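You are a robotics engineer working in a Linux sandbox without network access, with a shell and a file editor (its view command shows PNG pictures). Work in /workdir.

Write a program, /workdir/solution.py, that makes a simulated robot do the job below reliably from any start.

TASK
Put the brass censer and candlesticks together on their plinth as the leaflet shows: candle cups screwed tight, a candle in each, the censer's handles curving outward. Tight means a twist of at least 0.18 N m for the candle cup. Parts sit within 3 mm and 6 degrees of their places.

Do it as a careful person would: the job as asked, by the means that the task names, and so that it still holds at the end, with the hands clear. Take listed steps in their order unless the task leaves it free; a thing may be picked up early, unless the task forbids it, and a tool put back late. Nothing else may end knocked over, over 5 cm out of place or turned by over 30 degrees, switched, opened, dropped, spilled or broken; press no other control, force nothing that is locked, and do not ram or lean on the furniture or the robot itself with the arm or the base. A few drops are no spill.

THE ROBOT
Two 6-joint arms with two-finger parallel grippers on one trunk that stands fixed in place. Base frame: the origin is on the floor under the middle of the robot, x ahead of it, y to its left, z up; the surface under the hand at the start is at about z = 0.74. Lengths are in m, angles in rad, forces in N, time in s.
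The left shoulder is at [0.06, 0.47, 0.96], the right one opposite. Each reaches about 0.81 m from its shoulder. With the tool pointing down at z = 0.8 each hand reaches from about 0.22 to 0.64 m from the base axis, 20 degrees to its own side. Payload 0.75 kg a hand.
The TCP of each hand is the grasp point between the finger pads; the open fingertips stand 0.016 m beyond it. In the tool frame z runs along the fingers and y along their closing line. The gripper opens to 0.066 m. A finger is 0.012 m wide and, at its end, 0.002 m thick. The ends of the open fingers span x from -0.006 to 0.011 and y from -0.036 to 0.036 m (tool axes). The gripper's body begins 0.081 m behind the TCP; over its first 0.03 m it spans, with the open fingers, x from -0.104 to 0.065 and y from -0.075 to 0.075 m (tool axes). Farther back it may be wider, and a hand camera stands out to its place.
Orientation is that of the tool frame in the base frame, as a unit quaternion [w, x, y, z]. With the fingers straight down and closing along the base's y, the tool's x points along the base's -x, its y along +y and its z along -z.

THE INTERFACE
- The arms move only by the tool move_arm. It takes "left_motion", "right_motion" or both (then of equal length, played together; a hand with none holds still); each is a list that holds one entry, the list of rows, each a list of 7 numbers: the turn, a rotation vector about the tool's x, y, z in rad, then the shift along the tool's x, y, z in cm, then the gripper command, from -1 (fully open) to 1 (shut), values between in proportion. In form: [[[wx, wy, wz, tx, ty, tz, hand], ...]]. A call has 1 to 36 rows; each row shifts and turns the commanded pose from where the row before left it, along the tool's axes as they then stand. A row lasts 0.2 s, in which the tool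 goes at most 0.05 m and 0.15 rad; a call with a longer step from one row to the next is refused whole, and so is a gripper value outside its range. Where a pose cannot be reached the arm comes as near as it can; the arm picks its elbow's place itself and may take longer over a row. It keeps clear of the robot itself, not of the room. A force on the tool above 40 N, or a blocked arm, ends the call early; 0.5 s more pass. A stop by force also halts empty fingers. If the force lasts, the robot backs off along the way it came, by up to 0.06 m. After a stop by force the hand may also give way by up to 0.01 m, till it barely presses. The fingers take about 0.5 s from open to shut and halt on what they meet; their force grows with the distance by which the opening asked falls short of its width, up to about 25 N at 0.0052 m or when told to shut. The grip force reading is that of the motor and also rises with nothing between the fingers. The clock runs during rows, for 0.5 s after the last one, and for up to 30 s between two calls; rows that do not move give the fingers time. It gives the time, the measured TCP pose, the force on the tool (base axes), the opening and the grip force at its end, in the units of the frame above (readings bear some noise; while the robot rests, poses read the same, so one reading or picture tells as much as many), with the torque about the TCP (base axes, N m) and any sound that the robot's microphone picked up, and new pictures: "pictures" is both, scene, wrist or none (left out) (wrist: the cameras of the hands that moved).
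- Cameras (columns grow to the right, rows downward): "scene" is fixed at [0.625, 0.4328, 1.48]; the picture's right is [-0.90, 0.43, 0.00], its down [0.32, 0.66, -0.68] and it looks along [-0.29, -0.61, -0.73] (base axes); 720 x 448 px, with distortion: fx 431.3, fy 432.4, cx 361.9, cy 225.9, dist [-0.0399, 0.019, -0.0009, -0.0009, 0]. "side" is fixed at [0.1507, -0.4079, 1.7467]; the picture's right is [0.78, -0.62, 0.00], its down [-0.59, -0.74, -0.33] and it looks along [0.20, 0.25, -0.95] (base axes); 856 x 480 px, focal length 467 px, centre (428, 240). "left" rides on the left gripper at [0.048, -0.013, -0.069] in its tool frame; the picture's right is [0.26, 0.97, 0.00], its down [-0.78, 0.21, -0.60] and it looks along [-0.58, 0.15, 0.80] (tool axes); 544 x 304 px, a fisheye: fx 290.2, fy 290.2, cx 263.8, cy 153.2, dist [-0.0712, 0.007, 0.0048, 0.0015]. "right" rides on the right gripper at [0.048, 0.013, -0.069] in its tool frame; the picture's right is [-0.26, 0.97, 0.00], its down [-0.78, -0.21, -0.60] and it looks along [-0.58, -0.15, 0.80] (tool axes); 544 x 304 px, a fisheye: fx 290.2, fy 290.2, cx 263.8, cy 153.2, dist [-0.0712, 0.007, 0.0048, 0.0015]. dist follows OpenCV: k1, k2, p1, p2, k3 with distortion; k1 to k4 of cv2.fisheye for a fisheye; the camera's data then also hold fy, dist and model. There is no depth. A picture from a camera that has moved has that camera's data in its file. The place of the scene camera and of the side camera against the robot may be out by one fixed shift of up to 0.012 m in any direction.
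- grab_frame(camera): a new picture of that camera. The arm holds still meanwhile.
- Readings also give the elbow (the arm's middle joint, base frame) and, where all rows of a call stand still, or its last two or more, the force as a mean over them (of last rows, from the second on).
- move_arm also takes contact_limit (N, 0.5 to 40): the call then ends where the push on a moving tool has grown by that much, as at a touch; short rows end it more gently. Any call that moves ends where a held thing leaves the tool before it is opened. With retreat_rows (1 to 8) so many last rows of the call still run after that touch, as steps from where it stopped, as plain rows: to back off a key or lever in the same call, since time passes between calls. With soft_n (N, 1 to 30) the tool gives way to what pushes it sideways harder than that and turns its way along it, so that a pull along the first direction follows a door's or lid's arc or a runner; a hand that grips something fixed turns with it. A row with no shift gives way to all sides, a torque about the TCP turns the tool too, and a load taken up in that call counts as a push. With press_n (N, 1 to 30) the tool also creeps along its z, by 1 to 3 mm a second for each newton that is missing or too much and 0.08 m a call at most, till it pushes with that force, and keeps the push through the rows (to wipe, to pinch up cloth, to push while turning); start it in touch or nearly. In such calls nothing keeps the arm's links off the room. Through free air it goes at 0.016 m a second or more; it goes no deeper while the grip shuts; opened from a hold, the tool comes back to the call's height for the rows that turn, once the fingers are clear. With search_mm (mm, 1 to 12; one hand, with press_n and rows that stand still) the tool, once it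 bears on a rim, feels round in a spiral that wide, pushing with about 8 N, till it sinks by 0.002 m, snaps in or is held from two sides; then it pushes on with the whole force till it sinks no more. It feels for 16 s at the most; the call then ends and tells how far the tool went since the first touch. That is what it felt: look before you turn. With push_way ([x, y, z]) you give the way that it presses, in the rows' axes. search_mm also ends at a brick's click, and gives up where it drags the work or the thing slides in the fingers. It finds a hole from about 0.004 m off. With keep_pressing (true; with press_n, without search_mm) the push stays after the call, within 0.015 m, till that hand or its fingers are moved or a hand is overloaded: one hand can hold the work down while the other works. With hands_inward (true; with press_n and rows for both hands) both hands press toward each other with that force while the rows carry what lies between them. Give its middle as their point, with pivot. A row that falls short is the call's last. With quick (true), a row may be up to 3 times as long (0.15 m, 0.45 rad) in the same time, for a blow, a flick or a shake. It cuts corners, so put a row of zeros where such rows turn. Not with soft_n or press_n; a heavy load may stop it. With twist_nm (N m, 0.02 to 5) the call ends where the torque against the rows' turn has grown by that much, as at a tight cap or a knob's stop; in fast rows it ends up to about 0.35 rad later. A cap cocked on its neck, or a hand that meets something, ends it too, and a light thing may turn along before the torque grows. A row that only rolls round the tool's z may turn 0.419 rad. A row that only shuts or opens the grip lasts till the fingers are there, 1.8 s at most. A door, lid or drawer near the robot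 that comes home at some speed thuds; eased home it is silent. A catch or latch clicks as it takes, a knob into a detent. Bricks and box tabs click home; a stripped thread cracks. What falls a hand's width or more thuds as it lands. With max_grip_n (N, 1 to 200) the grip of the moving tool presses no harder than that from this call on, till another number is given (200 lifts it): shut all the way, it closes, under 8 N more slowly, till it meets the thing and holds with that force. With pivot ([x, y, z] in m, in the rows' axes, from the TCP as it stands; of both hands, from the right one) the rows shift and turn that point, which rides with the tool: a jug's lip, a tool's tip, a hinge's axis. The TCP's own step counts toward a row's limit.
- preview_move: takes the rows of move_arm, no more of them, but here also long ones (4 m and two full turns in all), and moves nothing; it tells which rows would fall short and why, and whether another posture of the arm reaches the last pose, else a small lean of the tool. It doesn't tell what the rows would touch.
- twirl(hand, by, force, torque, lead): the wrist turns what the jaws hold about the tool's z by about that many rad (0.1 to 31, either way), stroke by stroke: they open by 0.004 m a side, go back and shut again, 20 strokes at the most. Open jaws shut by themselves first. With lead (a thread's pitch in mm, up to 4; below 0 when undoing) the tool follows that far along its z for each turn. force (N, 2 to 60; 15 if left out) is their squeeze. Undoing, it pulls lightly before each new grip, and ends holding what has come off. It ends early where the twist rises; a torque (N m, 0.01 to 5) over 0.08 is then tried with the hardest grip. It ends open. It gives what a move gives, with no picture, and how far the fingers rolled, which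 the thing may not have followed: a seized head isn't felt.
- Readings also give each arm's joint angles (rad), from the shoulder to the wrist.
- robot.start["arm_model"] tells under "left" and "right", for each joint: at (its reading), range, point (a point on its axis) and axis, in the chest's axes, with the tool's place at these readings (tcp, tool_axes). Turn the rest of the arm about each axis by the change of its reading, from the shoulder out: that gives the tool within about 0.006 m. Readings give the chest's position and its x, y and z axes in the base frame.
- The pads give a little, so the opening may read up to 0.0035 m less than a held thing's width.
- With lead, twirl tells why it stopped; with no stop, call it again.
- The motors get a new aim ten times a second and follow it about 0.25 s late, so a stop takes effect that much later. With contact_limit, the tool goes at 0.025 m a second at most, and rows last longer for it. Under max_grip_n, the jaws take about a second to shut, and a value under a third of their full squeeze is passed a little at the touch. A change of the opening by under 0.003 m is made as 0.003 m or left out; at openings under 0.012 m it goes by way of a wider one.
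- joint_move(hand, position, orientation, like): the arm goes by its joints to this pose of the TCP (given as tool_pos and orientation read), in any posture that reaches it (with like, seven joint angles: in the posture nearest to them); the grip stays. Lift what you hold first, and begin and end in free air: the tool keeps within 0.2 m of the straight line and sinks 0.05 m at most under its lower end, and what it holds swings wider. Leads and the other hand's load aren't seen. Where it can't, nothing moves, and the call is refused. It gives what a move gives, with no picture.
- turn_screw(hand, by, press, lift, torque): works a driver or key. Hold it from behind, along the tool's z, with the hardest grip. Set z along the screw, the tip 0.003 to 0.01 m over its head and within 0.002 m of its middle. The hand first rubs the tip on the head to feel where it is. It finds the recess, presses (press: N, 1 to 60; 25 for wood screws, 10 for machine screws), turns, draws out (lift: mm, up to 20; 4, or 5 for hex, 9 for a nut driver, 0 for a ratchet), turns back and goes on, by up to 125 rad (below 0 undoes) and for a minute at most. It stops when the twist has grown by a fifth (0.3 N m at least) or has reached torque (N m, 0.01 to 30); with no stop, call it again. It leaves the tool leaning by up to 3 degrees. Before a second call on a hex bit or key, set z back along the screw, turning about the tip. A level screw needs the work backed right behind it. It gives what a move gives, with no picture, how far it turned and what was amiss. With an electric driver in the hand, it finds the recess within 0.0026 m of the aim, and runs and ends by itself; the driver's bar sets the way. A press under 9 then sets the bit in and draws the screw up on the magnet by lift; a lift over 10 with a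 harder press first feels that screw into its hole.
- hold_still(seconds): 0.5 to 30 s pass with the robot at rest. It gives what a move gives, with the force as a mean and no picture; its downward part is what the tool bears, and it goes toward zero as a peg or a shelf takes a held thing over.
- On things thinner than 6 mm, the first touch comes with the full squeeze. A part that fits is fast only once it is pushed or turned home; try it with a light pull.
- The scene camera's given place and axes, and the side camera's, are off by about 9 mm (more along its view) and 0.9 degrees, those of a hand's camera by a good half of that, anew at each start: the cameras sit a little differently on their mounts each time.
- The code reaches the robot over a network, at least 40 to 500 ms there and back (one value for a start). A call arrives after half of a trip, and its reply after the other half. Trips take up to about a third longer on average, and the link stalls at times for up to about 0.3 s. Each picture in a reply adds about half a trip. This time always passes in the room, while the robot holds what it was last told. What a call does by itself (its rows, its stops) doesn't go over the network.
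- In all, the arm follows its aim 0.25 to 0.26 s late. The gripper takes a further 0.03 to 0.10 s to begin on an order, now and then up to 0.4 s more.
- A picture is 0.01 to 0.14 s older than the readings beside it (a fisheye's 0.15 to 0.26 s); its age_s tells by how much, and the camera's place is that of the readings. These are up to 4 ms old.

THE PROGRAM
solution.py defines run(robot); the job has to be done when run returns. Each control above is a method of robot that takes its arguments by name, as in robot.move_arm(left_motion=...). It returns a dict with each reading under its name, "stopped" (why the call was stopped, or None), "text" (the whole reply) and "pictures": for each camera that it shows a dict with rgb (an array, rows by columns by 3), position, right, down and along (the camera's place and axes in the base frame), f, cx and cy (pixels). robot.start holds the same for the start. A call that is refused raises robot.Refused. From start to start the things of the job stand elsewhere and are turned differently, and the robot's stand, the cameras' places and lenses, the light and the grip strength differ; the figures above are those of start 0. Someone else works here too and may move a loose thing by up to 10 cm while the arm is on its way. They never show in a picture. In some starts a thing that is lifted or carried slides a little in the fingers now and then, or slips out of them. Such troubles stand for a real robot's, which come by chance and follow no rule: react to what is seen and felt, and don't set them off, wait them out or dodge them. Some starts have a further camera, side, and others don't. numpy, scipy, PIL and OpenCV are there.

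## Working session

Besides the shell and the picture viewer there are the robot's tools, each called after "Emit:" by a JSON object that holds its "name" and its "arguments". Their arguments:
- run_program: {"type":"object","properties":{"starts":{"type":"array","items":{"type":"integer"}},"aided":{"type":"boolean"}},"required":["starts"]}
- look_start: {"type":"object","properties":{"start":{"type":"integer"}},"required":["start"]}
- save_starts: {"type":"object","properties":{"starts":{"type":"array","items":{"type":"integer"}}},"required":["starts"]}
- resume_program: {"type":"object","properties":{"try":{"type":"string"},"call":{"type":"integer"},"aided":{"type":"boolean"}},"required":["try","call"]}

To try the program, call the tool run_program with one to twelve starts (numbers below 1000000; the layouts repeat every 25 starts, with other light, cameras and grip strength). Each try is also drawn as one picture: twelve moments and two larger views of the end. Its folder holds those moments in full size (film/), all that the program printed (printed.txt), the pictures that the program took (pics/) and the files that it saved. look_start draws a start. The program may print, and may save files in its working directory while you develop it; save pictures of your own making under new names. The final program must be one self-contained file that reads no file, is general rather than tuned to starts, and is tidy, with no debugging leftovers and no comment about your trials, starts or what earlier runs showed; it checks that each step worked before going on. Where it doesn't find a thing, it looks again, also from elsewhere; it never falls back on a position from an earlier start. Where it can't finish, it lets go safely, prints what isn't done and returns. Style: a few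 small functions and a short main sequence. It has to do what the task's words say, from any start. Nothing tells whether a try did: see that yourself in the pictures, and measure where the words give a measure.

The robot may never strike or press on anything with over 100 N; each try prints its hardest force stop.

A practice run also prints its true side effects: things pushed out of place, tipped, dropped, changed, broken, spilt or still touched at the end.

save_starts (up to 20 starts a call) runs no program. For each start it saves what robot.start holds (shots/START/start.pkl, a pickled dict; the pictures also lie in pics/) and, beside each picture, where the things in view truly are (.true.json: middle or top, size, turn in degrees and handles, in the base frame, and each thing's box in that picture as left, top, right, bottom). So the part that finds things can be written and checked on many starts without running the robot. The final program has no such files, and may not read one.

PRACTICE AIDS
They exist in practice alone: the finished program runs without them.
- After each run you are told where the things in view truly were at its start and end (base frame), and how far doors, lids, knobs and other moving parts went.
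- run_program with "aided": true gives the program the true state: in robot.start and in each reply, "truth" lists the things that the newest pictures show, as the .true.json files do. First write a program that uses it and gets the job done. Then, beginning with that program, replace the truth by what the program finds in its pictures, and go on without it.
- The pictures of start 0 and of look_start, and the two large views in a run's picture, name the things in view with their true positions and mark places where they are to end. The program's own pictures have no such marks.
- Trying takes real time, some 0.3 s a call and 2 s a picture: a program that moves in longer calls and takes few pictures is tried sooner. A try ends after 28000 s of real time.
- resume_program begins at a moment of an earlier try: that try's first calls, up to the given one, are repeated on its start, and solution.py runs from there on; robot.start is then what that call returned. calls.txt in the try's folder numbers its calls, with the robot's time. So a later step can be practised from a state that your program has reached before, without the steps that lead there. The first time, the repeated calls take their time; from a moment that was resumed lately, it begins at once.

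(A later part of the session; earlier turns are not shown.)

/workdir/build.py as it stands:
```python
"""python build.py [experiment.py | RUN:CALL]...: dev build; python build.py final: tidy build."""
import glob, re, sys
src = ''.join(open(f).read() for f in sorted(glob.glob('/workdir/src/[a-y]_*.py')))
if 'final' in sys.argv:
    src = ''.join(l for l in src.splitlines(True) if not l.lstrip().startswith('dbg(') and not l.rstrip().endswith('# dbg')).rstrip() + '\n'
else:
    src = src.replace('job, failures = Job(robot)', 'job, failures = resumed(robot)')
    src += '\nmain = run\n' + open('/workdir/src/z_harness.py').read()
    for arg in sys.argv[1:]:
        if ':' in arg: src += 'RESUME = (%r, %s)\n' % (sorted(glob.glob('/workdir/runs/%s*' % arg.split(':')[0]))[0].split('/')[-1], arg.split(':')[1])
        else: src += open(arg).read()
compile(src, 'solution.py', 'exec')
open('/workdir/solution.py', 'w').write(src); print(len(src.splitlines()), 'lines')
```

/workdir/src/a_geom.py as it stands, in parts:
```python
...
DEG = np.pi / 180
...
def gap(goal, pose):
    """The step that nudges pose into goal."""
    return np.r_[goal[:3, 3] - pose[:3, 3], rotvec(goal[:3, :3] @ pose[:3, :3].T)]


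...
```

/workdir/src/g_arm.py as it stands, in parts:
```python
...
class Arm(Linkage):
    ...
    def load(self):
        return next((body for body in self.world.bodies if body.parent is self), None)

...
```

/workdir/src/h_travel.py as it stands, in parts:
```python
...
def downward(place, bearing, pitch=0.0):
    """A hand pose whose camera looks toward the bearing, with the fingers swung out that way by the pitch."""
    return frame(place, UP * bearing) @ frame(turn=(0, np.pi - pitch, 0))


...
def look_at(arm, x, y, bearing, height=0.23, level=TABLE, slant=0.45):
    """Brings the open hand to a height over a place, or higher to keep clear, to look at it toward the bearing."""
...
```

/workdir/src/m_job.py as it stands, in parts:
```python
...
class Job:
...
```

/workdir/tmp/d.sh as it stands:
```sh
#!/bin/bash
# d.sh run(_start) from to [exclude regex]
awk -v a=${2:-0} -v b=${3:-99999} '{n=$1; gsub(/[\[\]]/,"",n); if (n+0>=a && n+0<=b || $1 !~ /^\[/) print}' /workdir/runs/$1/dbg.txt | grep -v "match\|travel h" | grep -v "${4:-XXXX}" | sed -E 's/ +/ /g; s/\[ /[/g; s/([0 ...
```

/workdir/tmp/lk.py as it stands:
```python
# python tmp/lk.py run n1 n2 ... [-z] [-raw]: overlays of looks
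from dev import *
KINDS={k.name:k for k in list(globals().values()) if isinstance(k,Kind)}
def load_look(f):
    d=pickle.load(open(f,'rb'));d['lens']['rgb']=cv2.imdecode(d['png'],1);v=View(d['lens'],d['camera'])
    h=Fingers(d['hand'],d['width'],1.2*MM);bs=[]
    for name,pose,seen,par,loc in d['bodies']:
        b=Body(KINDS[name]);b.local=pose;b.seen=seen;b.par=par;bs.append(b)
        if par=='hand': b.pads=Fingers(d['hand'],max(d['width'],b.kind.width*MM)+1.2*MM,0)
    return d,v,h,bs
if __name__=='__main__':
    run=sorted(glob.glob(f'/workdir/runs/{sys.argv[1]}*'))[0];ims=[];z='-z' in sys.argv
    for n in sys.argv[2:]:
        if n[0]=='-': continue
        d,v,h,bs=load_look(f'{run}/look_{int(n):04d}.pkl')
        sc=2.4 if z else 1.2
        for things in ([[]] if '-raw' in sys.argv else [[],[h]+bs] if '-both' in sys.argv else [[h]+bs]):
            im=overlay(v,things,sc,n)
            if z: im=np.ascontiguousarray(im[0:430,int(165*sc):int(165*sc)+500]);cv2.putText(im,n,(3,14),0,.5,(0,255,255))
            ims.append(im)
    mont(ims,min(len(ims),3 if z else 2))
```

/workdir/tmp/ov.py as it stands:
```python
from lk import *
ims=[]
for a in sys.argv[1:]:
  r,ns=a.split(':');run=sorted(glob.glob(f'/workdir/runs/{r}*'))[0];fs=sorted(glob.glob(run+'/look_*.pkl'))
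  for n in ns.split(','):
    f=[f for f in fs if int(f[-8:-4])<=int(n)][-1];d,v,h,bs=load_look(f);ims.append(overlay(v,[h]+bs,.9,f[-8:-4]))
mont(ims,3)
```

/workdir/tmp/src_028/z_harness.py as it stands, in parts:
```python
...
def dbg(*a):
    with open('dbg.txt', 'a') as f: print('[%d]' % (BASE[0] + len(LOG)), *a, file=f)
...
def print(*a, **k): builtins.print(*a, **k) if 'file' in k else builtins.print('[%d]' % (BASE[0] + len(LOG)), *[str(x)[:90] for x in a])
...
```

```bash
cd /workdir; cat > tmp/body.py <<'EOF'
# experiment: where does the robot's body lie?
def main(robot):
    job = Job(robot); arm = job.right; out = []
    look_at(job.left, 0.40, 0.45, 0); look_at(arm, 0.40, -0.3, 0)
    def probe(start, step, tag):
        whole = gap(start, arm.command); shift, turn = whole.reshape(2, 3) @ arm.command[:3, :3]
        rows = [[*turn, *100 * shift, -1]] + [[0, 0, 0, *100 * (np.array(step) @ start[:3, :3]), -1]] * 35
        try: text = robot.robot.preview_move(right_motion=[np.array(rows).tolist()])['text']
        except robot.Refused as e: text = 'REFUSED %s' % e
        out.append((tag, start, step, text))
    for x in (-0.1, -0.05, 0.0, 0.05, 0.1, 0.125, 0.15, 0.175, 0.2, 0.225):
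        for y in (-0.25, -0.12, 0.0):
            probe(downward((x, y, 1.03), 0), (0, 0, -0.01), 'down')
    for z in (0.7, 0.74, 0.76, 0.78, 0.8, 0.83, 0.86, 0.9, 0.95, 1.0, 1.05):
        for y in (-0.25, -0.12, 0.0):
            for bearing in (0, 90, 170):
                probe(downward((0.36, y, z), bearing * DEG), (-0.01, 0, 0), 'back')
    pickle.dump(out, open('probes.pkl', 'wb'))
    dbg(out[0][3]); dbg(out[40][3])
EOF
python build.py tmp/body.py
```

```text
2110 lines
```

Emit:
{"name": "run_program", "arguments": {"starts": [143]}}

```text
start 143: the program ran to its end; ended at 54 s after 138 calls; force stops 0; side effects: none; picture: runs/030_start143/film.png
truly, at the start (base frame, m): rosewood plinth middle [0.418, -0.233, 0.753], turned -37.0 degrees; candlestick foot middle [0.275, 0.115, 0.796], turned -90.0 degrees; candlestick stem middle [0.45, 0.14, 0.772], turned -90.0 degrees; drip pan middle [0.358, 0.115, 0.75], turned -90.0 degrees; red candle middle [0.498, 0.09, 0.777], turned -90.0 degrees; candlestick foot middle [0.275, 0.005, 0.796], turned -90.0 degrees; candlestick stem middle [0.45, -0.02, 0.772], turned -90.0 degrees; drip pan middle [0.358, 0.005, 0.75], turned -90.0 degrees; red candle middle [0.498, 0.03, 0.777], turned -90.0 degrees; censer pedestal middle [0.28, -0.505, 0.767], turned -90.0 degrees; censer bowl middle [0.367, -0.632, 0.769], turned 179.0 degrees; censer handle middle [0.37, -0.498, 0.776], turned -90.0 degrees; censer handle middle [0.43, -0.498, 0.776], turned -90.0 degrees; censer lid middle [0.455, -0.6, 0.765], turned -90.0 degrees; lotus bud finial middle [0.455, -0.666, 0.76], turned 80.0 degrees; candle cup middle [0.435, 0.085, 0.758], turned -90.0 degrees
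truly, at the end (base frame, m): rosewood plinth middle [0.418, -0.233, 0.753], turned -37.0 degrees; candlestick foot middle [0.275, 0.115, 0.796], turned -90.0 degrees; candlestick stem middle [0.45, 0.14, 0.772], turned -90.0 degrees; drip pan middle [0.358, 0.115, 0.75], turned -90.0 degrees; red candle middle [0.498, 0.09, 0.777], turned -90.0 degrees; candlestick foot middle [0.275, 0.005, 0.796], turned -90.0 degrees; candlestick stem middle [0.45, -0.02, 0.772], turned -90.0 degrees; drip pan middle [0.358, 0.005, 0.75], turned -90.0 degrees; red candle middle [0.498, 0.03, 0.777], turned -90.0 degrees; censer pedestal middle [0.28, -0.505, 0.767], turned -90.0 degrees; censer bowl middle [0.367, -0.632, 0.769], turned 179.0 degrees; censer handle middle [0.37, -0.498, 0.776], turned -90.0 degrees; censer handle middle [0.43, -0.498, 0.776], turned -90.0 degrees; censer lid middle [0.455, -0.6, 0.765], turned -90.0 degrees; lotus bud finial middle [0.455, -0.666, 0.76], turned 80.0 degrees; candle cup middle [0.435, 0.085, 0.758], turned -90.0 degrees
[9] real 47 s, cpu 1 s, calls 9
```

```bash
cd /workdir; cut -c1-700 runs/030_start143/dbg.txt | tail -12; python - <<'EOF'
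import pickle,re,numpy as np
for tag,start,step,text in pickle.load(open('/workdir/runs/030_start143/probes.pkl','rb')):
    m=re.findall(r'row (\d+): ([^;]*);',text)
    b=round(np.degrees(np.arctan2(-start[1,0],-start[0,0])))
    if m:
        n=int(m[0][0]);p=start[:3,3]+np.array(step)*(n-1)
        print(tag,start[:3,3],b,'row',n,p.round(3),m[0][1][:22])
    else: print(tag,start[:3,3],b,text[:40].replace('\n',' '))
EOF
```

```text
[0] travel height 0.970
[5] travel height 1.014
[9] right hand would fall short: row 20, 21, 22, 23, 24, 25, 26, 27, 28, 29, 30, 31, 32, 33, 34, 35, 36 (row 20: the arm would meet the robot's body; short by 0.013 m and 0.0 rad; no clear posture reaches the last pose from here)
[9] right hand would fall short: row 12, 13, 14, 15, 16, 17, 18, 19, 20, 21, 22, 23, 24, 25, 26, 27, 28, 29, 30, 31, 32, 33, 34, 35, 36 (row 12: the arm would meet the robot's body; short by 0.004 m and 0.0 rad; no clear posture reaches the last pose from here)
down [-0.1  -0.25  1.03] 0 row 20 [-0.1  -0.25  0.84] the arm would meet the
down [-0.1  -0.12  1.03] 0 row 20 [-0.1  -0.12  0.84] the arm would meet the
down [-0.1   0.    1.03] 0 row 19 [-0.1   0.    0.85] the arm would meet the
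down [-0.05 -0.25  1.03] 0 row 20 [-0.05 -0.25  0.84] the arm would meet the
down [-0.05 -0.12  1.03] 0 row 20 [-0.05 -0.12  0.84] the arm would meet the
down [-0.05  0.    1.03] 0 row 19 [-0.05  0.    0.85] the arm would meet the
down [ 0.   -0.25  1.03] 0 row 20 [ 0.   -0.25  0.84] the arm would meet the
down [ 0.   -0.12  1.03] 0 row 20 [ 0.   -0.12  0.84] the arm would meet the
down [0.   0.   1.03] 0 row 20 [0.   0.   0.84] the arm would meet the
down [ 0.05 -0.25  1.03] 0 row 20 [ 0.05 -0.25  0.84] the arm would meet the
down [ 0.05 -0.12  1.03] 0 row 20 [ 0.05 -0.12  0.84] the arm would meet the
down [0.05 0.   1.03] 0 row 20 [0.05 0.   0.84] the arm would meet the
down [ 0.1  -0.25  1.03] 0 row 20 [ 0.1  -0.25  0.84] the arm would meet the
down [ 0.1  -0.12  1.03] 0 row 20 [ 0.1  -0.12  0.84] the arm would meet the
down [0.1  0.   1.03] 0 row 20 [0.1  0.   0.84] the arm would meet the
down [ 0.125 -0.25   1.03 ] 0 row 20 [ 0.125 -0.25   0.84 ] the arm would meet the
down [ 0.125 -0.12   1.03 ] 0 row 20 [ 0.125 -0.12   0.84 ] the arm would meet the
down [0.125 0.    1.03 ] 0 row 20 [0.125 0.    0.84 ] the arm would meet the
down [ 0.15 -0.25  1.03] 0 row 20 [ 0.15 -0.25  0.84] the arm would meet the
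down [ 0.15 -0.12  1.03] 0 row 20 [ 0.15 -0.12  0.84] the arm would meet the
down [0.15 0.   1.03] 0 row 20 [0.15 0.   0.84] the arm would meet the
down [ 0.175 -0.25   1.03 ] 0 row 20 [ 0.175 -0.25   0.84 ] the arm would meet the
down [ 0.175 -0.12   1.03 ] 0 row 20 [ 0.175 -0.12   0.84 ] the arm would meet the
down [0.175 0.    1.03 ] 0 row 20 [0.175 0.    0.84 ] the arm would meet the
down [ 0.2  -0.25  1.03] 0 row 25 [ 0.2  -0.25  0.79] the arm would meet the
down [ 0.2  -0.12  1.03] 0 row 25 [ 0.2  -0.12  0.79] the arm would meet the
down [0.2  0.   1.03] 0 row 25 [0.2  0.   0.79] the arm would meet the
down [ 0.225 -0.25   1.03 ] 0 row 28 [ 0.225 -0.25   0.76 ] the arm would meet the
down [ 0.225 -0.12   1.03 ] 0 row 28 [ 0.225 -0.12   0.76 ] the arm would meet the
down [0.225 0.    1.03 ] 0 row 28 [0.225 0.    0.76 ] the arm would meet the
back [ 0.36 -0.25  0.7 ] 0 row 13 [ 0.24 -0.25  0.7 ] the arm would meet the
back [ 0.36 -0.25  0.7 ] 90 row 12 [ 0.25 -0.25  0.7 ] the arm would meet the
back [ 0.36 -0.25  0.7 ] 170 row 8 [ 0.29 -0.25  0.7 ] the arm would meet the
back [ 0.36 -0.12  0.7 ] 0 row 13 [ 0.24 -0.12  0.7 ] the arm would meet the
back [ 0.36 -0.12  0.7 ] 90 row 12 [ 0.25 -0.12  0.7 ] the arm would meet the
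back [ 0.36 -0.12  0.7 ] 170 row 8 [ 0.29 -0.12  0.7 ] the arm would meet the
back [0.36 0.   0.7 ] 0 row 13 [0.24 0.   0.7 ] the arm would meet the
back [0.36 0.   0.7 ] 90 row 12 [0.25 0.   0.7 ] the arm would meet the
back [0.36 0.   0.7 ] 170 row 8 [0.29 0.   0.7 ] the arm would meet the
back [ 0.36 -0.25  0.74] 0 row 13 [ 0.24 -0.25  0.74] the arm would meet the
back [ 0.36 -0.25  0.74] 90 row 12 [ 0.25 -0.25  0.74] the arm would meet the
back [ 0.36 -0.25  0.74] 170 row 10 [ 0.27 -0.25  0.74] the arm would meet the
back [ 0.36 -0.12  0.74] 0 row 13 [ 0.24 -0.12  0.74] the arm would meet the
back [ 0.36 -0.12  0.74] 90 row 12 [ 0.25 -0.12  0.74] the arm would meet the
back [ 0.36 -0.12  0.74] 170 row 10 [ 0.27 -0.12  0.74] the arm would meet the
back [0.36 0.   0.74] 0 row 13 [0.24 0.   0.74] the arm would meet the
back [0.36 0.   0.74] 90 row 12 [0.25 0.   0.74] the arm would meet the
back [0.36 0.   0.74] 170 row 10 [0.27 0.   0.74] the arm would meet the
back [ 0.36 -0.25  0.76] 0 row 14 [ 0.23 -0.25  0.76] the arm would meet the
back [ 0.36 -0.25  0.76] 90 row 13 [ 0.24 -0.25  0.76] the arm would meet the
back [ 0.36 -0.25  0.76] 170 row 16 [ 0.21 -0.25  0.76] the arm would meet the
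back [ 0.36 -0.12  0.76] 0 row 14 [ 0.23 -0.12  0.76] the arm would meet the
back [ 0.36 -0.12  0.76] 90 row 13 [ 0.24 -0.12  0.76] the arm would meet the
back [ 0.36 -0.12  0.76] 170 row 16 [ 0.21 -0.12  0.76] the arm would meet the
back [0.36 0.   0.76] 0 row 14 [0.23 0.   0.76] the arm would meet the
back [0.36 0.   0.76] 90 row 13 [0.24 0.   0.76] the arm would meet the
back [0.36 0.   0.76] 170 row 16 [0.21 0.   0.76] the arm would meet the
back [ 0.36 -0.25  0.78] 0 row 17 [ 0.2  -0.25  0.78] the arm would meet the
back [ 0.36 -0.25  0.78] 90 row 14 [ 0.23 -0.25  0.78] the arm would meet the
back [ 0.36 -0.25  0.78] 170 row 16 [ 0.21 -0.25  0.78] the arm would meet the
back [ 0.36 -0.12  0.78] 0 row 17 [ 0.2  -0.12  0.78] the arm would meet the
back [ 0.36 -0.12  0.78] 90 row 14 [ 0.23 -0.12  0.78] the arm would meet the
back [ 0.36 -0.12  0.78] 170 row 16 [ 0.21 -0.12  0.78] the arm would meet the
back [0.36 0.   0.78] 0 row 17 [0.2  0.   0.78] the arm would meet the
back [0.36 0.   0.78] 90 row 14 [0.23 0.   0.78] the arm would meet the
back [0.36 0.   0.78] 170 row 16 [0.21 0.   0.78] the arm would meet the
back [ 0.36 -0.25  0.8 ] 0 row 18 [ 0.19 -0.25  0.8 ] the arm would meet the
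back [ 0.36 -0.25  0.8 ] 90 row 14 [ 0.23 -0.25  0.8 ] the arm would meet the
back [ 0.36 -0.25  0.8 ] 170 row 17 [ 0.2  -0.25  0.8 ] the arm would meet the
back [ 0.36 -0.12  0.8 ] 0 row 18 [ 0.19 -0.12  0.8 ] the arm would meet the
back [ 0.36 -0.12  0.8 ] 90 row 14 [ 0.23 -0.12  0.8 ] the arm would meet the
back [ 0.36 -0.12  0.8 ] 170 row 17 [ 0.2  -0.12  0.8 ] the arm would meet the
back [0.36 0.   0.8 ] 0 row 18 [0.19 0.   0.8 ] the arm would meet the
back [0.36 0.   0.8 ] 90 row 14 [0.23 0.   0.8 ] the arm would meet the
back [0.36 0.   0.8 ] 170 row 17 [0.2 0.  0.8] the arm would meet the
back [ 0.36 -0.25  0.83] 0 row 19 [ 0.18 -0.25  0.83] the arm would meet the
back [ 0.36 -0.25  0.83] 90 row 16 [ 0.21 -0.25  0.83] the arm would meet the
back [ 0.36 -0.25  0.83] 170 row 18 [ 0.19 -0.25  0.83] the arm would meet the
back [ 0.36 -0.12  0.83] 0 row 19 [ 0.18 -0.12  0.83] the arm would meet the
back [ 0.36 -0.12  0.83] 90 row 16 [ 0.21 -0.12  0.83] the arm would meet the
back [ 0.36 -0.12  0.83] 170 row 18 [ 0.19 -0.12  0.83] the arm would meet the
back [0.36 0.   0.83] 0 row 19 [0.18 0.   0.83] the arm would meet the
back [0.36 0.   0.83] 90 row 16 [0.21 0.   0.83] the arm would meet the
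back [0.36 0.   0.83] 170 row 18 [0.19 0.   0.83] the arm would meet the
back [ 0.36 -0.25  0.86] 0 every row is in reach
back [ 0.36 -0.25  0.86] 90 every row is in reach
back [ 0.36 -0.25  0.86] 170 every row is in reach
back [ 0.36 -0.12  0.86] 0 every row is in reach
back [ 0.36 -0.12  0.86] 90 every row is in reach
back [ 0.36 -0.12  0.86] 170 every row is in reach
back [0.36 0.   0.86] 0 every row is in reach
back [0.36 0.   0.86] 90 every row is in reach
back [0.36 0.   0.86] 170 every row is in reach
back [ 0.36 -0.25  0.9 ] 0 every row is in reach
back [ 0.36 -0.25  0.9 ] 90 every row is in reach
back [ 0.36 -0.25  0.9 ] 170 every row is in reach
back [ 0.36 -0.12  0.9 ] 0 every row is in reach
back [ 0.36 -0.12  0.9 ] 90 every row is in reach
back [ 0.36 -0.12  0.9 ] 170 every row is in reach
back [0.36 0.   0.9 ] 0 every row is in reach
back [0.36 0.   0.9 ] 90 every row is in reach
back [0.36 0.   0.9 ] 170 every row is in reach
back [ 0.36 -0.25  0.95] 0 every row is in reach
back [ 0.36 -0.25  0.95] 90 every row is in reach
back [ 0.36 -0.25  0.95] 170 every row is in reach
back [ 0.36 -0.12  0.95] 0 every row is in reach
back [ 0.36 -0.12  0.95] 90 every row is in reach
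back [ 0.36 -0.12  0.95] 170 every row is in reach
back [0.36 0.   0.95] 0 every row is in reach
back [0.36 0.   0.95] 90 every row is in reach
back [0.36 0.   0.95] 170 every row is in reach
back [ 0.36 -0.25  1.  ] 0 every row is in reach
back [ 0.36 -0.25  1.  ] 90 every row is in reach
back [ 0.36 -0.25  1.  ] 170 every row is in reach
back [ 0.36 -0.12  1.  ] 0 every row is in reach
back [ 0.36 -0.12  1.  ] 90 every row is in reach
back [ 0.36 -0.12  1.  ] 170 every row is in reach
back [0.36 0.   1.  ] 0 every row is in reach
back [0.36 0.   1.  ] 90 every row is in reach
back [0.36 0.   1.  ] 170 every row is in reach
back [ 0.36 -0.25  1.05] 0 every row is in reach
back [ 0.36 -0.25  1.05] 90 every row is in reach
back [ 0.36 -0.25  1.05] 170 every row is in reach
back [ 0.36 -0.12  1.05] 0 every row is in reach
back [ 0.36 -0.12  1.05] 90 every row is in reach
back [ 0.36 -0.12  1.05] 170 every row is in reach
back [0.36 0.   1.05] 0 row 1 [0.36 0.   1.05] the arm is stretched
back [0.36 0.   1.05] 90 row 1 [0.36 0.   1.05] the arm is stretched
back [0.36 0.   1.05] 170 row 1 [0.36 0.   1.05] the arm is stretched
```

```bash
cd /workdir; bash tmp/d.sh 029_start140 850 975 "line\|state" | cut -c1-130 | head -100; cd tmp; python ov.py 029_start140:872,880,887,889,891,893 >/dev/null 2>&1
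```

```text
[850] look r [0.5 -0.1 0.3 0.1 0.1 0.1] stem+69/59 foot+66/68
[850] in hand True [-0.3 0.0 0.0 -0.2 0.8 0.0] 25.2
[850] PRACTICE SHIFT plinth [-13.8 34.7 0. 0. 0. 8.2]
[855] MOVED plinth [9.3 -2.3 1.0 -0.0 0.0 -8.3] 484 63 20
[855] look r [-1. 0. -0.9 -0. 0.2 0. ] stem+69/61 foot!33/31 cand+83/78
[857] look r [-0.4 -0.1 0.3 -0.1 -0.1 -0.1] stem+68/62 foot!33/16
[859] look r [-0.2 0. 0.1 0. -0. -0. ] stem+65/51 foot!30/19
[861] look r [-0.3 -0.1 -0. -0. -0.1 -0. ] stem+66/51 foot!33/19
[869] down 0 2 [0.5 1.7 82.4 0.5 -0.6 0.1]
[870] down 0 2 [-0.3 0.6 78.3 -0.0 -0.2 0.1]
[871] down 0 2 [-1.0 -0.2 72.7 -0.4 0.1 0.0]
[872] down 0 2 [-0.7 -0.2 67.1 -0.1 0.0 0.1]
[873] down 0 2 [-0.1 -0.4 60.7 0.1 -0.1 -0.0]
[874] down 0 2 [-0.9 -0.9 53.0 -0.1 0.1 -0.2]
[875] down 0 2 [-1.2 -0.8 45.4 -0.1 0.1 -0.1]
[876] down 0 2 [-1.1 -0.4 38.7 -0.2 0.3 -0.1]
[877] down 0 2 [0.1 -0.2 36.5 -0.0 -0.1 0.0]
[878] down 0 2 [-2.4 0.0 30.0 0.1 0.3 0.0]
[879] down 0 2 [-1.3 -0.4 22.9 -0.1 0.1 -0.0]
[880] down 0 2 [-0.8 0.8 17.4 0.1 0.0 -0.0]
[881] down 0 2 [-0.8 0.6 12.8 0.1 0.0 -0.0]
[882] down 0 2 [-0.7 0.6 7.2 0.0 0.0 -0.0]
[883] down 0 2 [0.5 0.9 4.0 0.0 -0.3 0.1]
[884] down 0 2 [-1.6 0.7 -2.4 0.1 0.2 0.0]
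[885] down 0 2 [-3.6 -1.9 -10.7 -0.6 0.7 -0.2]
[887] look r [-0.5 -0.4 0. 0.1 0.1 0.2] stem+62/46 foot!13/4
[887] lowered stem 0 [-3.5 -1.7 -9.3 -0.5 0.8 0.0]
[889] look r [0. -0.2 -0. 0.1 0.1 0.1] bowl!45/11 stem!26/21 foot!19/18 pede!35/13
[891] look r [-0.4 0.1 -0. -0.1 -0. 0. ] bowl!29/0 stem!39/31 foot!28/25 pede!37/26 lid!36/6
[893] look r [-0.1 -0. 0. -0. -0. -0.1] bowl!23/3 stem!16/0 foot!32/29 pede!22/8 lid!51/11
[893] TROUBLE the stem has not stayed where it was put
[898] look r [-0.2 0.6 0.5 0.1 0.3 0. ] bowl!20/0 fini!19/1 hand!36/10 hand!5/0 foot!32/5 foot!25/11 cand+85/89 cand+85/86 plin!42
[898] recognise stem [0. 0.]
[906] look l [0.2 0.6 0.3 0. 0.2 -0.1] bowl!27/0 fini!36/6 hand!20/0 foot!27/17 cand+85/89 plin!47/39 pede!20/0 lid!52/32
[910] look l [-0. 0.9 1. 0.2 0.1 -0. ] foot!28/15 plin!45/38
[914] look l [-0.6 0.9 -0.4 -0.1 0.1 -0.1] bowl!43/9 foot!32/12 cand+85/93 cand+86/91 pede!51/36
[918] look l [-0.9 -0.1 0.3 0.2 0.2 0. ] foot!22/6 plin!43/37
[923] look l [0.1 -0.2 0.2 0. 0.1 0.1] bowl!8/0 hand!9/0 foot!21/10 cand+85/87 cand+84/84 plin!33/24 pede!0/0 lid!39/41
[923] examined stem [396.6 -1.1] merit 66 [395.0 -32.4 749.0] lean 58
[923] near left stem cost 18.1 (27, 39, array([0.2, -0.1, 0.7]))
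[924] ASTRAY [1. -19.6 75. -2. -40.0 0. ]
[929] look l [0.4 -0.3 1.6 0.3 -0.3 -0. ] bowl!49/45 foot!28/9 plin!49/43 pede!26/10
[931] look l [-0.2 -0. 0.9 0.1 -0. -0. ] bowl!49/2 foot!26/16 plin!43/36 pede!30/26 stem+72/69
[933] stays stem [2.5 3.6 1.9 0.5 0.5 7.1] 62 57 54
[933] look l [0. 0. 0. 0. 0. 0.] foot!27/7 plin!30/13 pede!24/10 stem!53/67
[935] look l [0. 0. 0. 0. 0. 0.] foot!18/8 plin!24/8 stem!47/59
[937] pick off [1.0 -0.4 0.9]
[939] closed 27.3 33.1
[940] look l [0. 0. 0. 0. 0. 0.] foot!19/6 plin!22/0 stem+58/68
[942] stays stem [-1.9 -1.6 3.1 -3.6 0.3 -1.7] 30 61 53
[942] look l [0. 0. 0. 0. 0. 0.] foot!31/9 plin!24/1 stem!52/69
[942] in hand False [0.2 0.7 -0.7 -0.9 -3.9 -1.8] 27.3
[947] MOVED stem [-0.8 -2. 2.4 -7.2 -3.4 -3.7] 92 66 53
[947] look l [1.8 0.5 0.8 -0.5 0.5 -0.1] bowl!27/0 fini!31/0 hand!33/2 foot!35/2 pede!33/1 lid!36/1 stem+65/62
[949] look l [1.2 -0.2 -0.4 0. 0. -0.3] bowl!51/11 hand!36/0 foot!30/2 pede!30/0 stem+65/61
[951] look l [0.6 0.2 -0.1 0.1 0.1 -0. ] bowl!52/10 hand!26/0 foot!35/3 pede!31/0 lid!25/0 stem+65/63
[953] down 0 0 [-1.7 -0.1 4.6 0.0 0.3 0.2]
[954] down 1 0 [-1.8 -0.1 4.4 0.0 0.3 0.2]
[955] down 2 0 [-1.8 0.4 4.7 0.2 0.5 0.3]
[957] look l [0.4 -0. 0.4 0.1 0. -0. ] bowl!43/1 hand!42/0 foot!45/1 pede!33/0 lid!25/5 stem+64/60
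[957] lowered stem 0 [-1.6 0.4 6.5 0.4 0.4 0.3]
[959] look l [-0.1 0. 0. -0. -0. -0. ] bowl!41/1 hand!43/0 foot!42/0 plin!52/43 pede!32/0 lid!16/0 stem!36/40
[961] look l [3.9 0.4 1.4 0.1 -0.2 -0.1] bowl!25/0 hand!36/7 foot!21/2 plin!49/51 pede!26/1 stem+65/79
[961] plan stem cost 1.7 39 55 candlestick foot
[969] look r [1.4 0.2 0.5 -0.3 0.2 0.8] bowl!27/0 pede!29/1 stem+77/94
[971] look r [-0.1 2.1 2.5 -0. 0.6 0.2] pede!43/2 stem+78/90
[973] look r [-0.2 0.9 0.5 -0.6 -0.1 -0.2] stem+72/65
[975] look r [-0. 0.5 -0.6 -0.5 -0.1 -0.1] plin!60/15 stem+75/68
```

View /workdir/tmp/a.png

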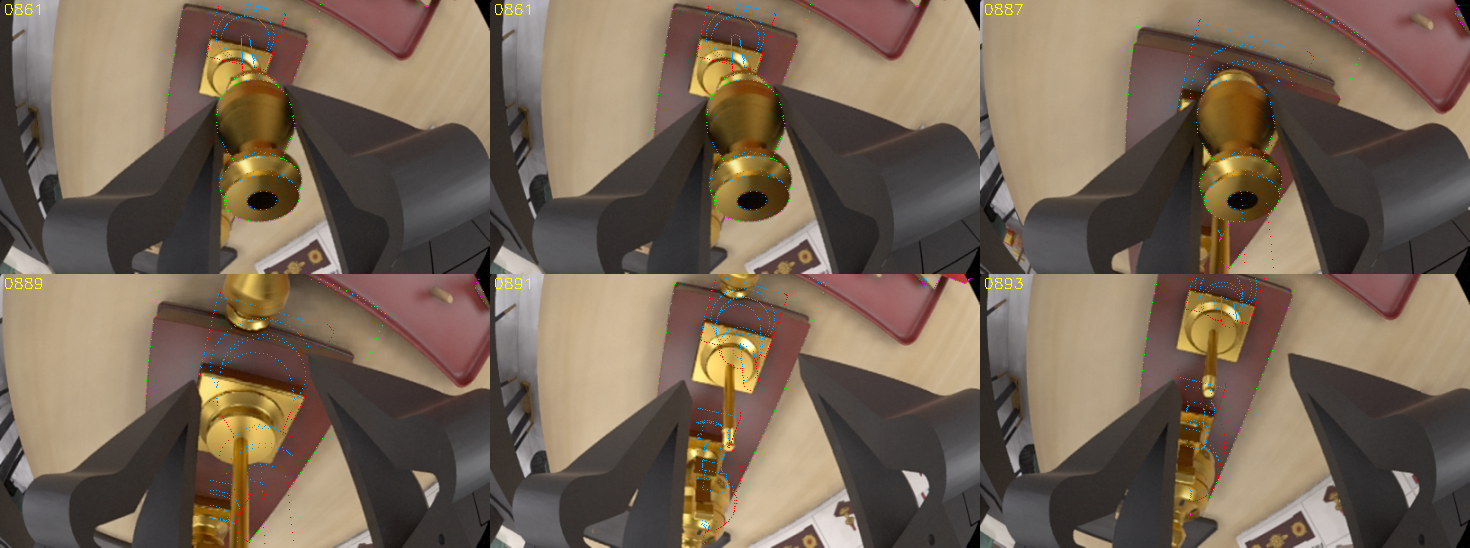

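```bash
cd /workdir; ls; wc -l src/*.py; cat build.py
```

```text
build.py
pics
runs
shots
solution.py
src
start0
tmp
    81 src/a_geom.py
   140 src/b_shape.py
    81 src/c_parts.py
    72 src/d_view.py
   151 src/e_fit.py
   153 src/f_world.py
   371 src/g_arm.py
    68 src/h_travel.py
   103 src/i_find.py
    93 src/i_stray.py
   144 src/j_search.py
   274 src/k_handle.py
    72 src/l_screw.py
   233 src/m_job.py
    53 src/z_harness.py
  2089 total
"""python build.py [experiment.py | RUN:CALL]...: dev build; python build.py final: tidy build."""
import glob, re, sys
src = ''.join(open(f).read() for f in sorted(glob.glob('/workdir/src/[a-y]_*.py')))
if 'final' in sys.argv:
    src = ''.join(l for l in src.splitlines(True) if not l.lstrip().startswith('dbg(') and not l.rstrip().endswith('# dbg')).rstrip() + '\n'
else:
    src = src.replace('job, failures = Job(robot)', 'job, failures = resumed(robot)')
    src += '\nmain = run\n' + open('/workdir/src/z_harness.py').read()
    for arg in sys.argv[1:]:
        if ':' in arg: src += 'RESUME = (%r, %s)\n' % (sorted(glob.glob('/workdir/runs/%s*' % arg.split(':')[0]))[0].split('/')[-1], arg.split(':')[1])
        else: src += open(arg).read()
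compile(src, 'solution.py', 'exec')
open('/workdir/solution.py', 'w').write(src); print(len(src.splitlines()), 'lines')
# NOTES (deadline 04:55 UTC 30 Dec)
Leaflet order: 1 plinth, 2 pedestal (middle recess), 3 bowl, 4 handles x2, 5 lid, 6 finial, 7 feet x2, 8 stems, 9 pans, 10 cups, 11 candles.
shots/0..39 saved starts (tmp/lay.py: truth(s)). Truth lists only ONE cup. Table z .74, trays .744, plinth top .766.
sizes: plinth .314x.112x.026; foot .05x.05x.104; stem .028x.056; pan .058x.012; cup .026x.029; candle .016x.06 (in wood rack, z .747)
pedestal .058x.044x.046; bowl .094x.06x.05; handle .023x.012x.059 (in wood rack); lid .053x.042; finial .021x.032
Plinth: any yaw, centre x .34-.52, y -.175..-.264. Left tray fixed arrangement (shifts), right tray scattered. Scene cam varies hugely.
Arm = ViperX: upper .3058, fore .3, wrist->TCP .2; shoulders (0.06,+-0.47,0.96). Commanded pose persists between calls; after force stop / unreachable it is re-anchored.
Fast moves near full stretch give false 40 N stops -> limit joint speed. Joint lag (mrad): waist +-4, shoulder -10..+25, elbow +-12.
Hand cams same intrinsics at all starts. Read cam pose off 3-8 mm, 1-2 deg. Plan: model-based edge fit + EKF (kinematic errors, parts), relay left->table->right for candlestick parts.
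tmp/util.py: mont,bgr,crop,proj helpers. runs/003_start0/log.pkl first views.
Avoid wrist singularity (wrist pitch joint < .3): it flips and arm goes wild. Real time ~2 s/picture.
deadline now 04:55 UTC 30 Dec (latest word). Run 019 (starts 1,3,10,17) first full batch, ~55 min
23:30 28 Dec: fixes 1-6 applied (tmp/ed.py sub/cut helpers; tmp/jj.py RUN a b = joints per call; heard.py; mv.py). Real slide = 6 mm down (bowl). Next: batch 020, then lying parts
Run 020 (102,104-109,111-115; 90 min; reply ~17k tokens): 11/12 assembled (111 falsely said not done; 102 failed: 2nd handle slipped, lay on tray). src saved in tmp/src_020
Slips (8 in 17 starts) all within ~2-7 cm of lift-off, above origin. Handle falls on its nose, shank on the rack (102, 17). Plan: i2_stray.py: blob hunt + 4 close views + 6-DoF particle search; stand_up = pitched pick (~38) + pitched put-down (~52) (handle -> rack), lay down on a free spot first if needed.
Tightening (tmp/tw.py RUN): fingers slip on 12-gon corners (w 25.5) till flats (24.5); 5/22 cups squeezed out in stroke (recovered). TODO: aided experiment for true cup angle vs torque; check() false alarms (111); peck bias; vacated pegs may be chosen as relay spots
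00:45 29 Dec: 111 false alarm = target hidden by half-shut finger -> open WIDEST + aim along ray between fingers. New plan for lying parts: DIRECT insertion (pick camera-down 20-35, insert -x-down 55-70), relay w/ best heading if needed; needs gravity terms for roll/wrist lag.
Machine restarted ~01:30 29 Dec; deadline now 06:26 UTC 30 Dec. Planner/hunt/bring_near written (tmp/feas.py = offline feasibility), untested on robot
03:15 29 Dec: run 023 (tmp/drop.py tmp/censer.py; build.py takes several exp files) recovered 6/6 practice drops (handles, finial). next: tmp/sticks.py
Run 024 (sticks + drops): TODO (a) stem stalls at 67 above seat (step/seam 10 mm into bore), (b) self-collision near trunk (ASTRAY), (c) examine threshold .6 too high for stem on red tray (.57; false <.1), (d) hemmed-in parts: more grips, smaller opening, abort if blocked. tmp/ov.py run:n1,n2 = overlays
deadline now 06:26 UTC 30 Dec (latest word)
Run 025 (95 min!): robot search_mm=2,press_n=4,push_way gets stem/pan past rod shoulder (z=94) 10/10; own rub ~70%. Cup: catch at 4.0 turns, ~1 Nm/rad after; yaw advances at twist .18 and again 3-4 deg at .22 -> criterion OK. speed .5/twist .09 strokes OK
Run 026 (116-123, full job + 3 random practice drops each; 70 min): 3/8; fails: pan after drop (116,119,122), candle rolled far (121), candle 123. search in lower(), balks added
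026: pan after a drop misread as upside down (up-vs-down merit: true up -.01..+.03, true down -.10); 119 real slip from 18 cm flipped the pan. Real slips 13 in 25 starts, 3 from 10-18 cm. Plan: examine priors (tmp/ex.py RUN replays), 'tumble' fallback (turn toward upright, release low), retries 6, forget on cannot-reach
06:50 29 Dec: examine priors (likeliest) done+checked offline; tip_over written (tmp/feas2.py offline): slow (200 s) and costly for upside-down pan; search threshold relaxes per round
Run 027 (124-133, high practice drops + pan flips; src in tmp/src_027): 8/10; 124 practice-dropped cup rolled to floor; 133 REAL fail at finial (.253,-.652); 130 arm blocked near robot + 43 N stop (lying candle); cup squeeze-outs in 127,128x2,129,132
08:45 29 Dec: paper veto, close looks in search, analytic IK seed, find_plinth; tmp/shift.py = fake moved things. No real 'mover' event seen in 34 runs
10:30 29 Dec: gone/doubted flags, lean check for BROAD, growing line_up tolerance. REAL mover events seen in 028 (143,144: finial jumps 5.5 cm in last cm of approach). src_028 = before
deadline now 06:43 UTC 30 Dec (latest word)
```

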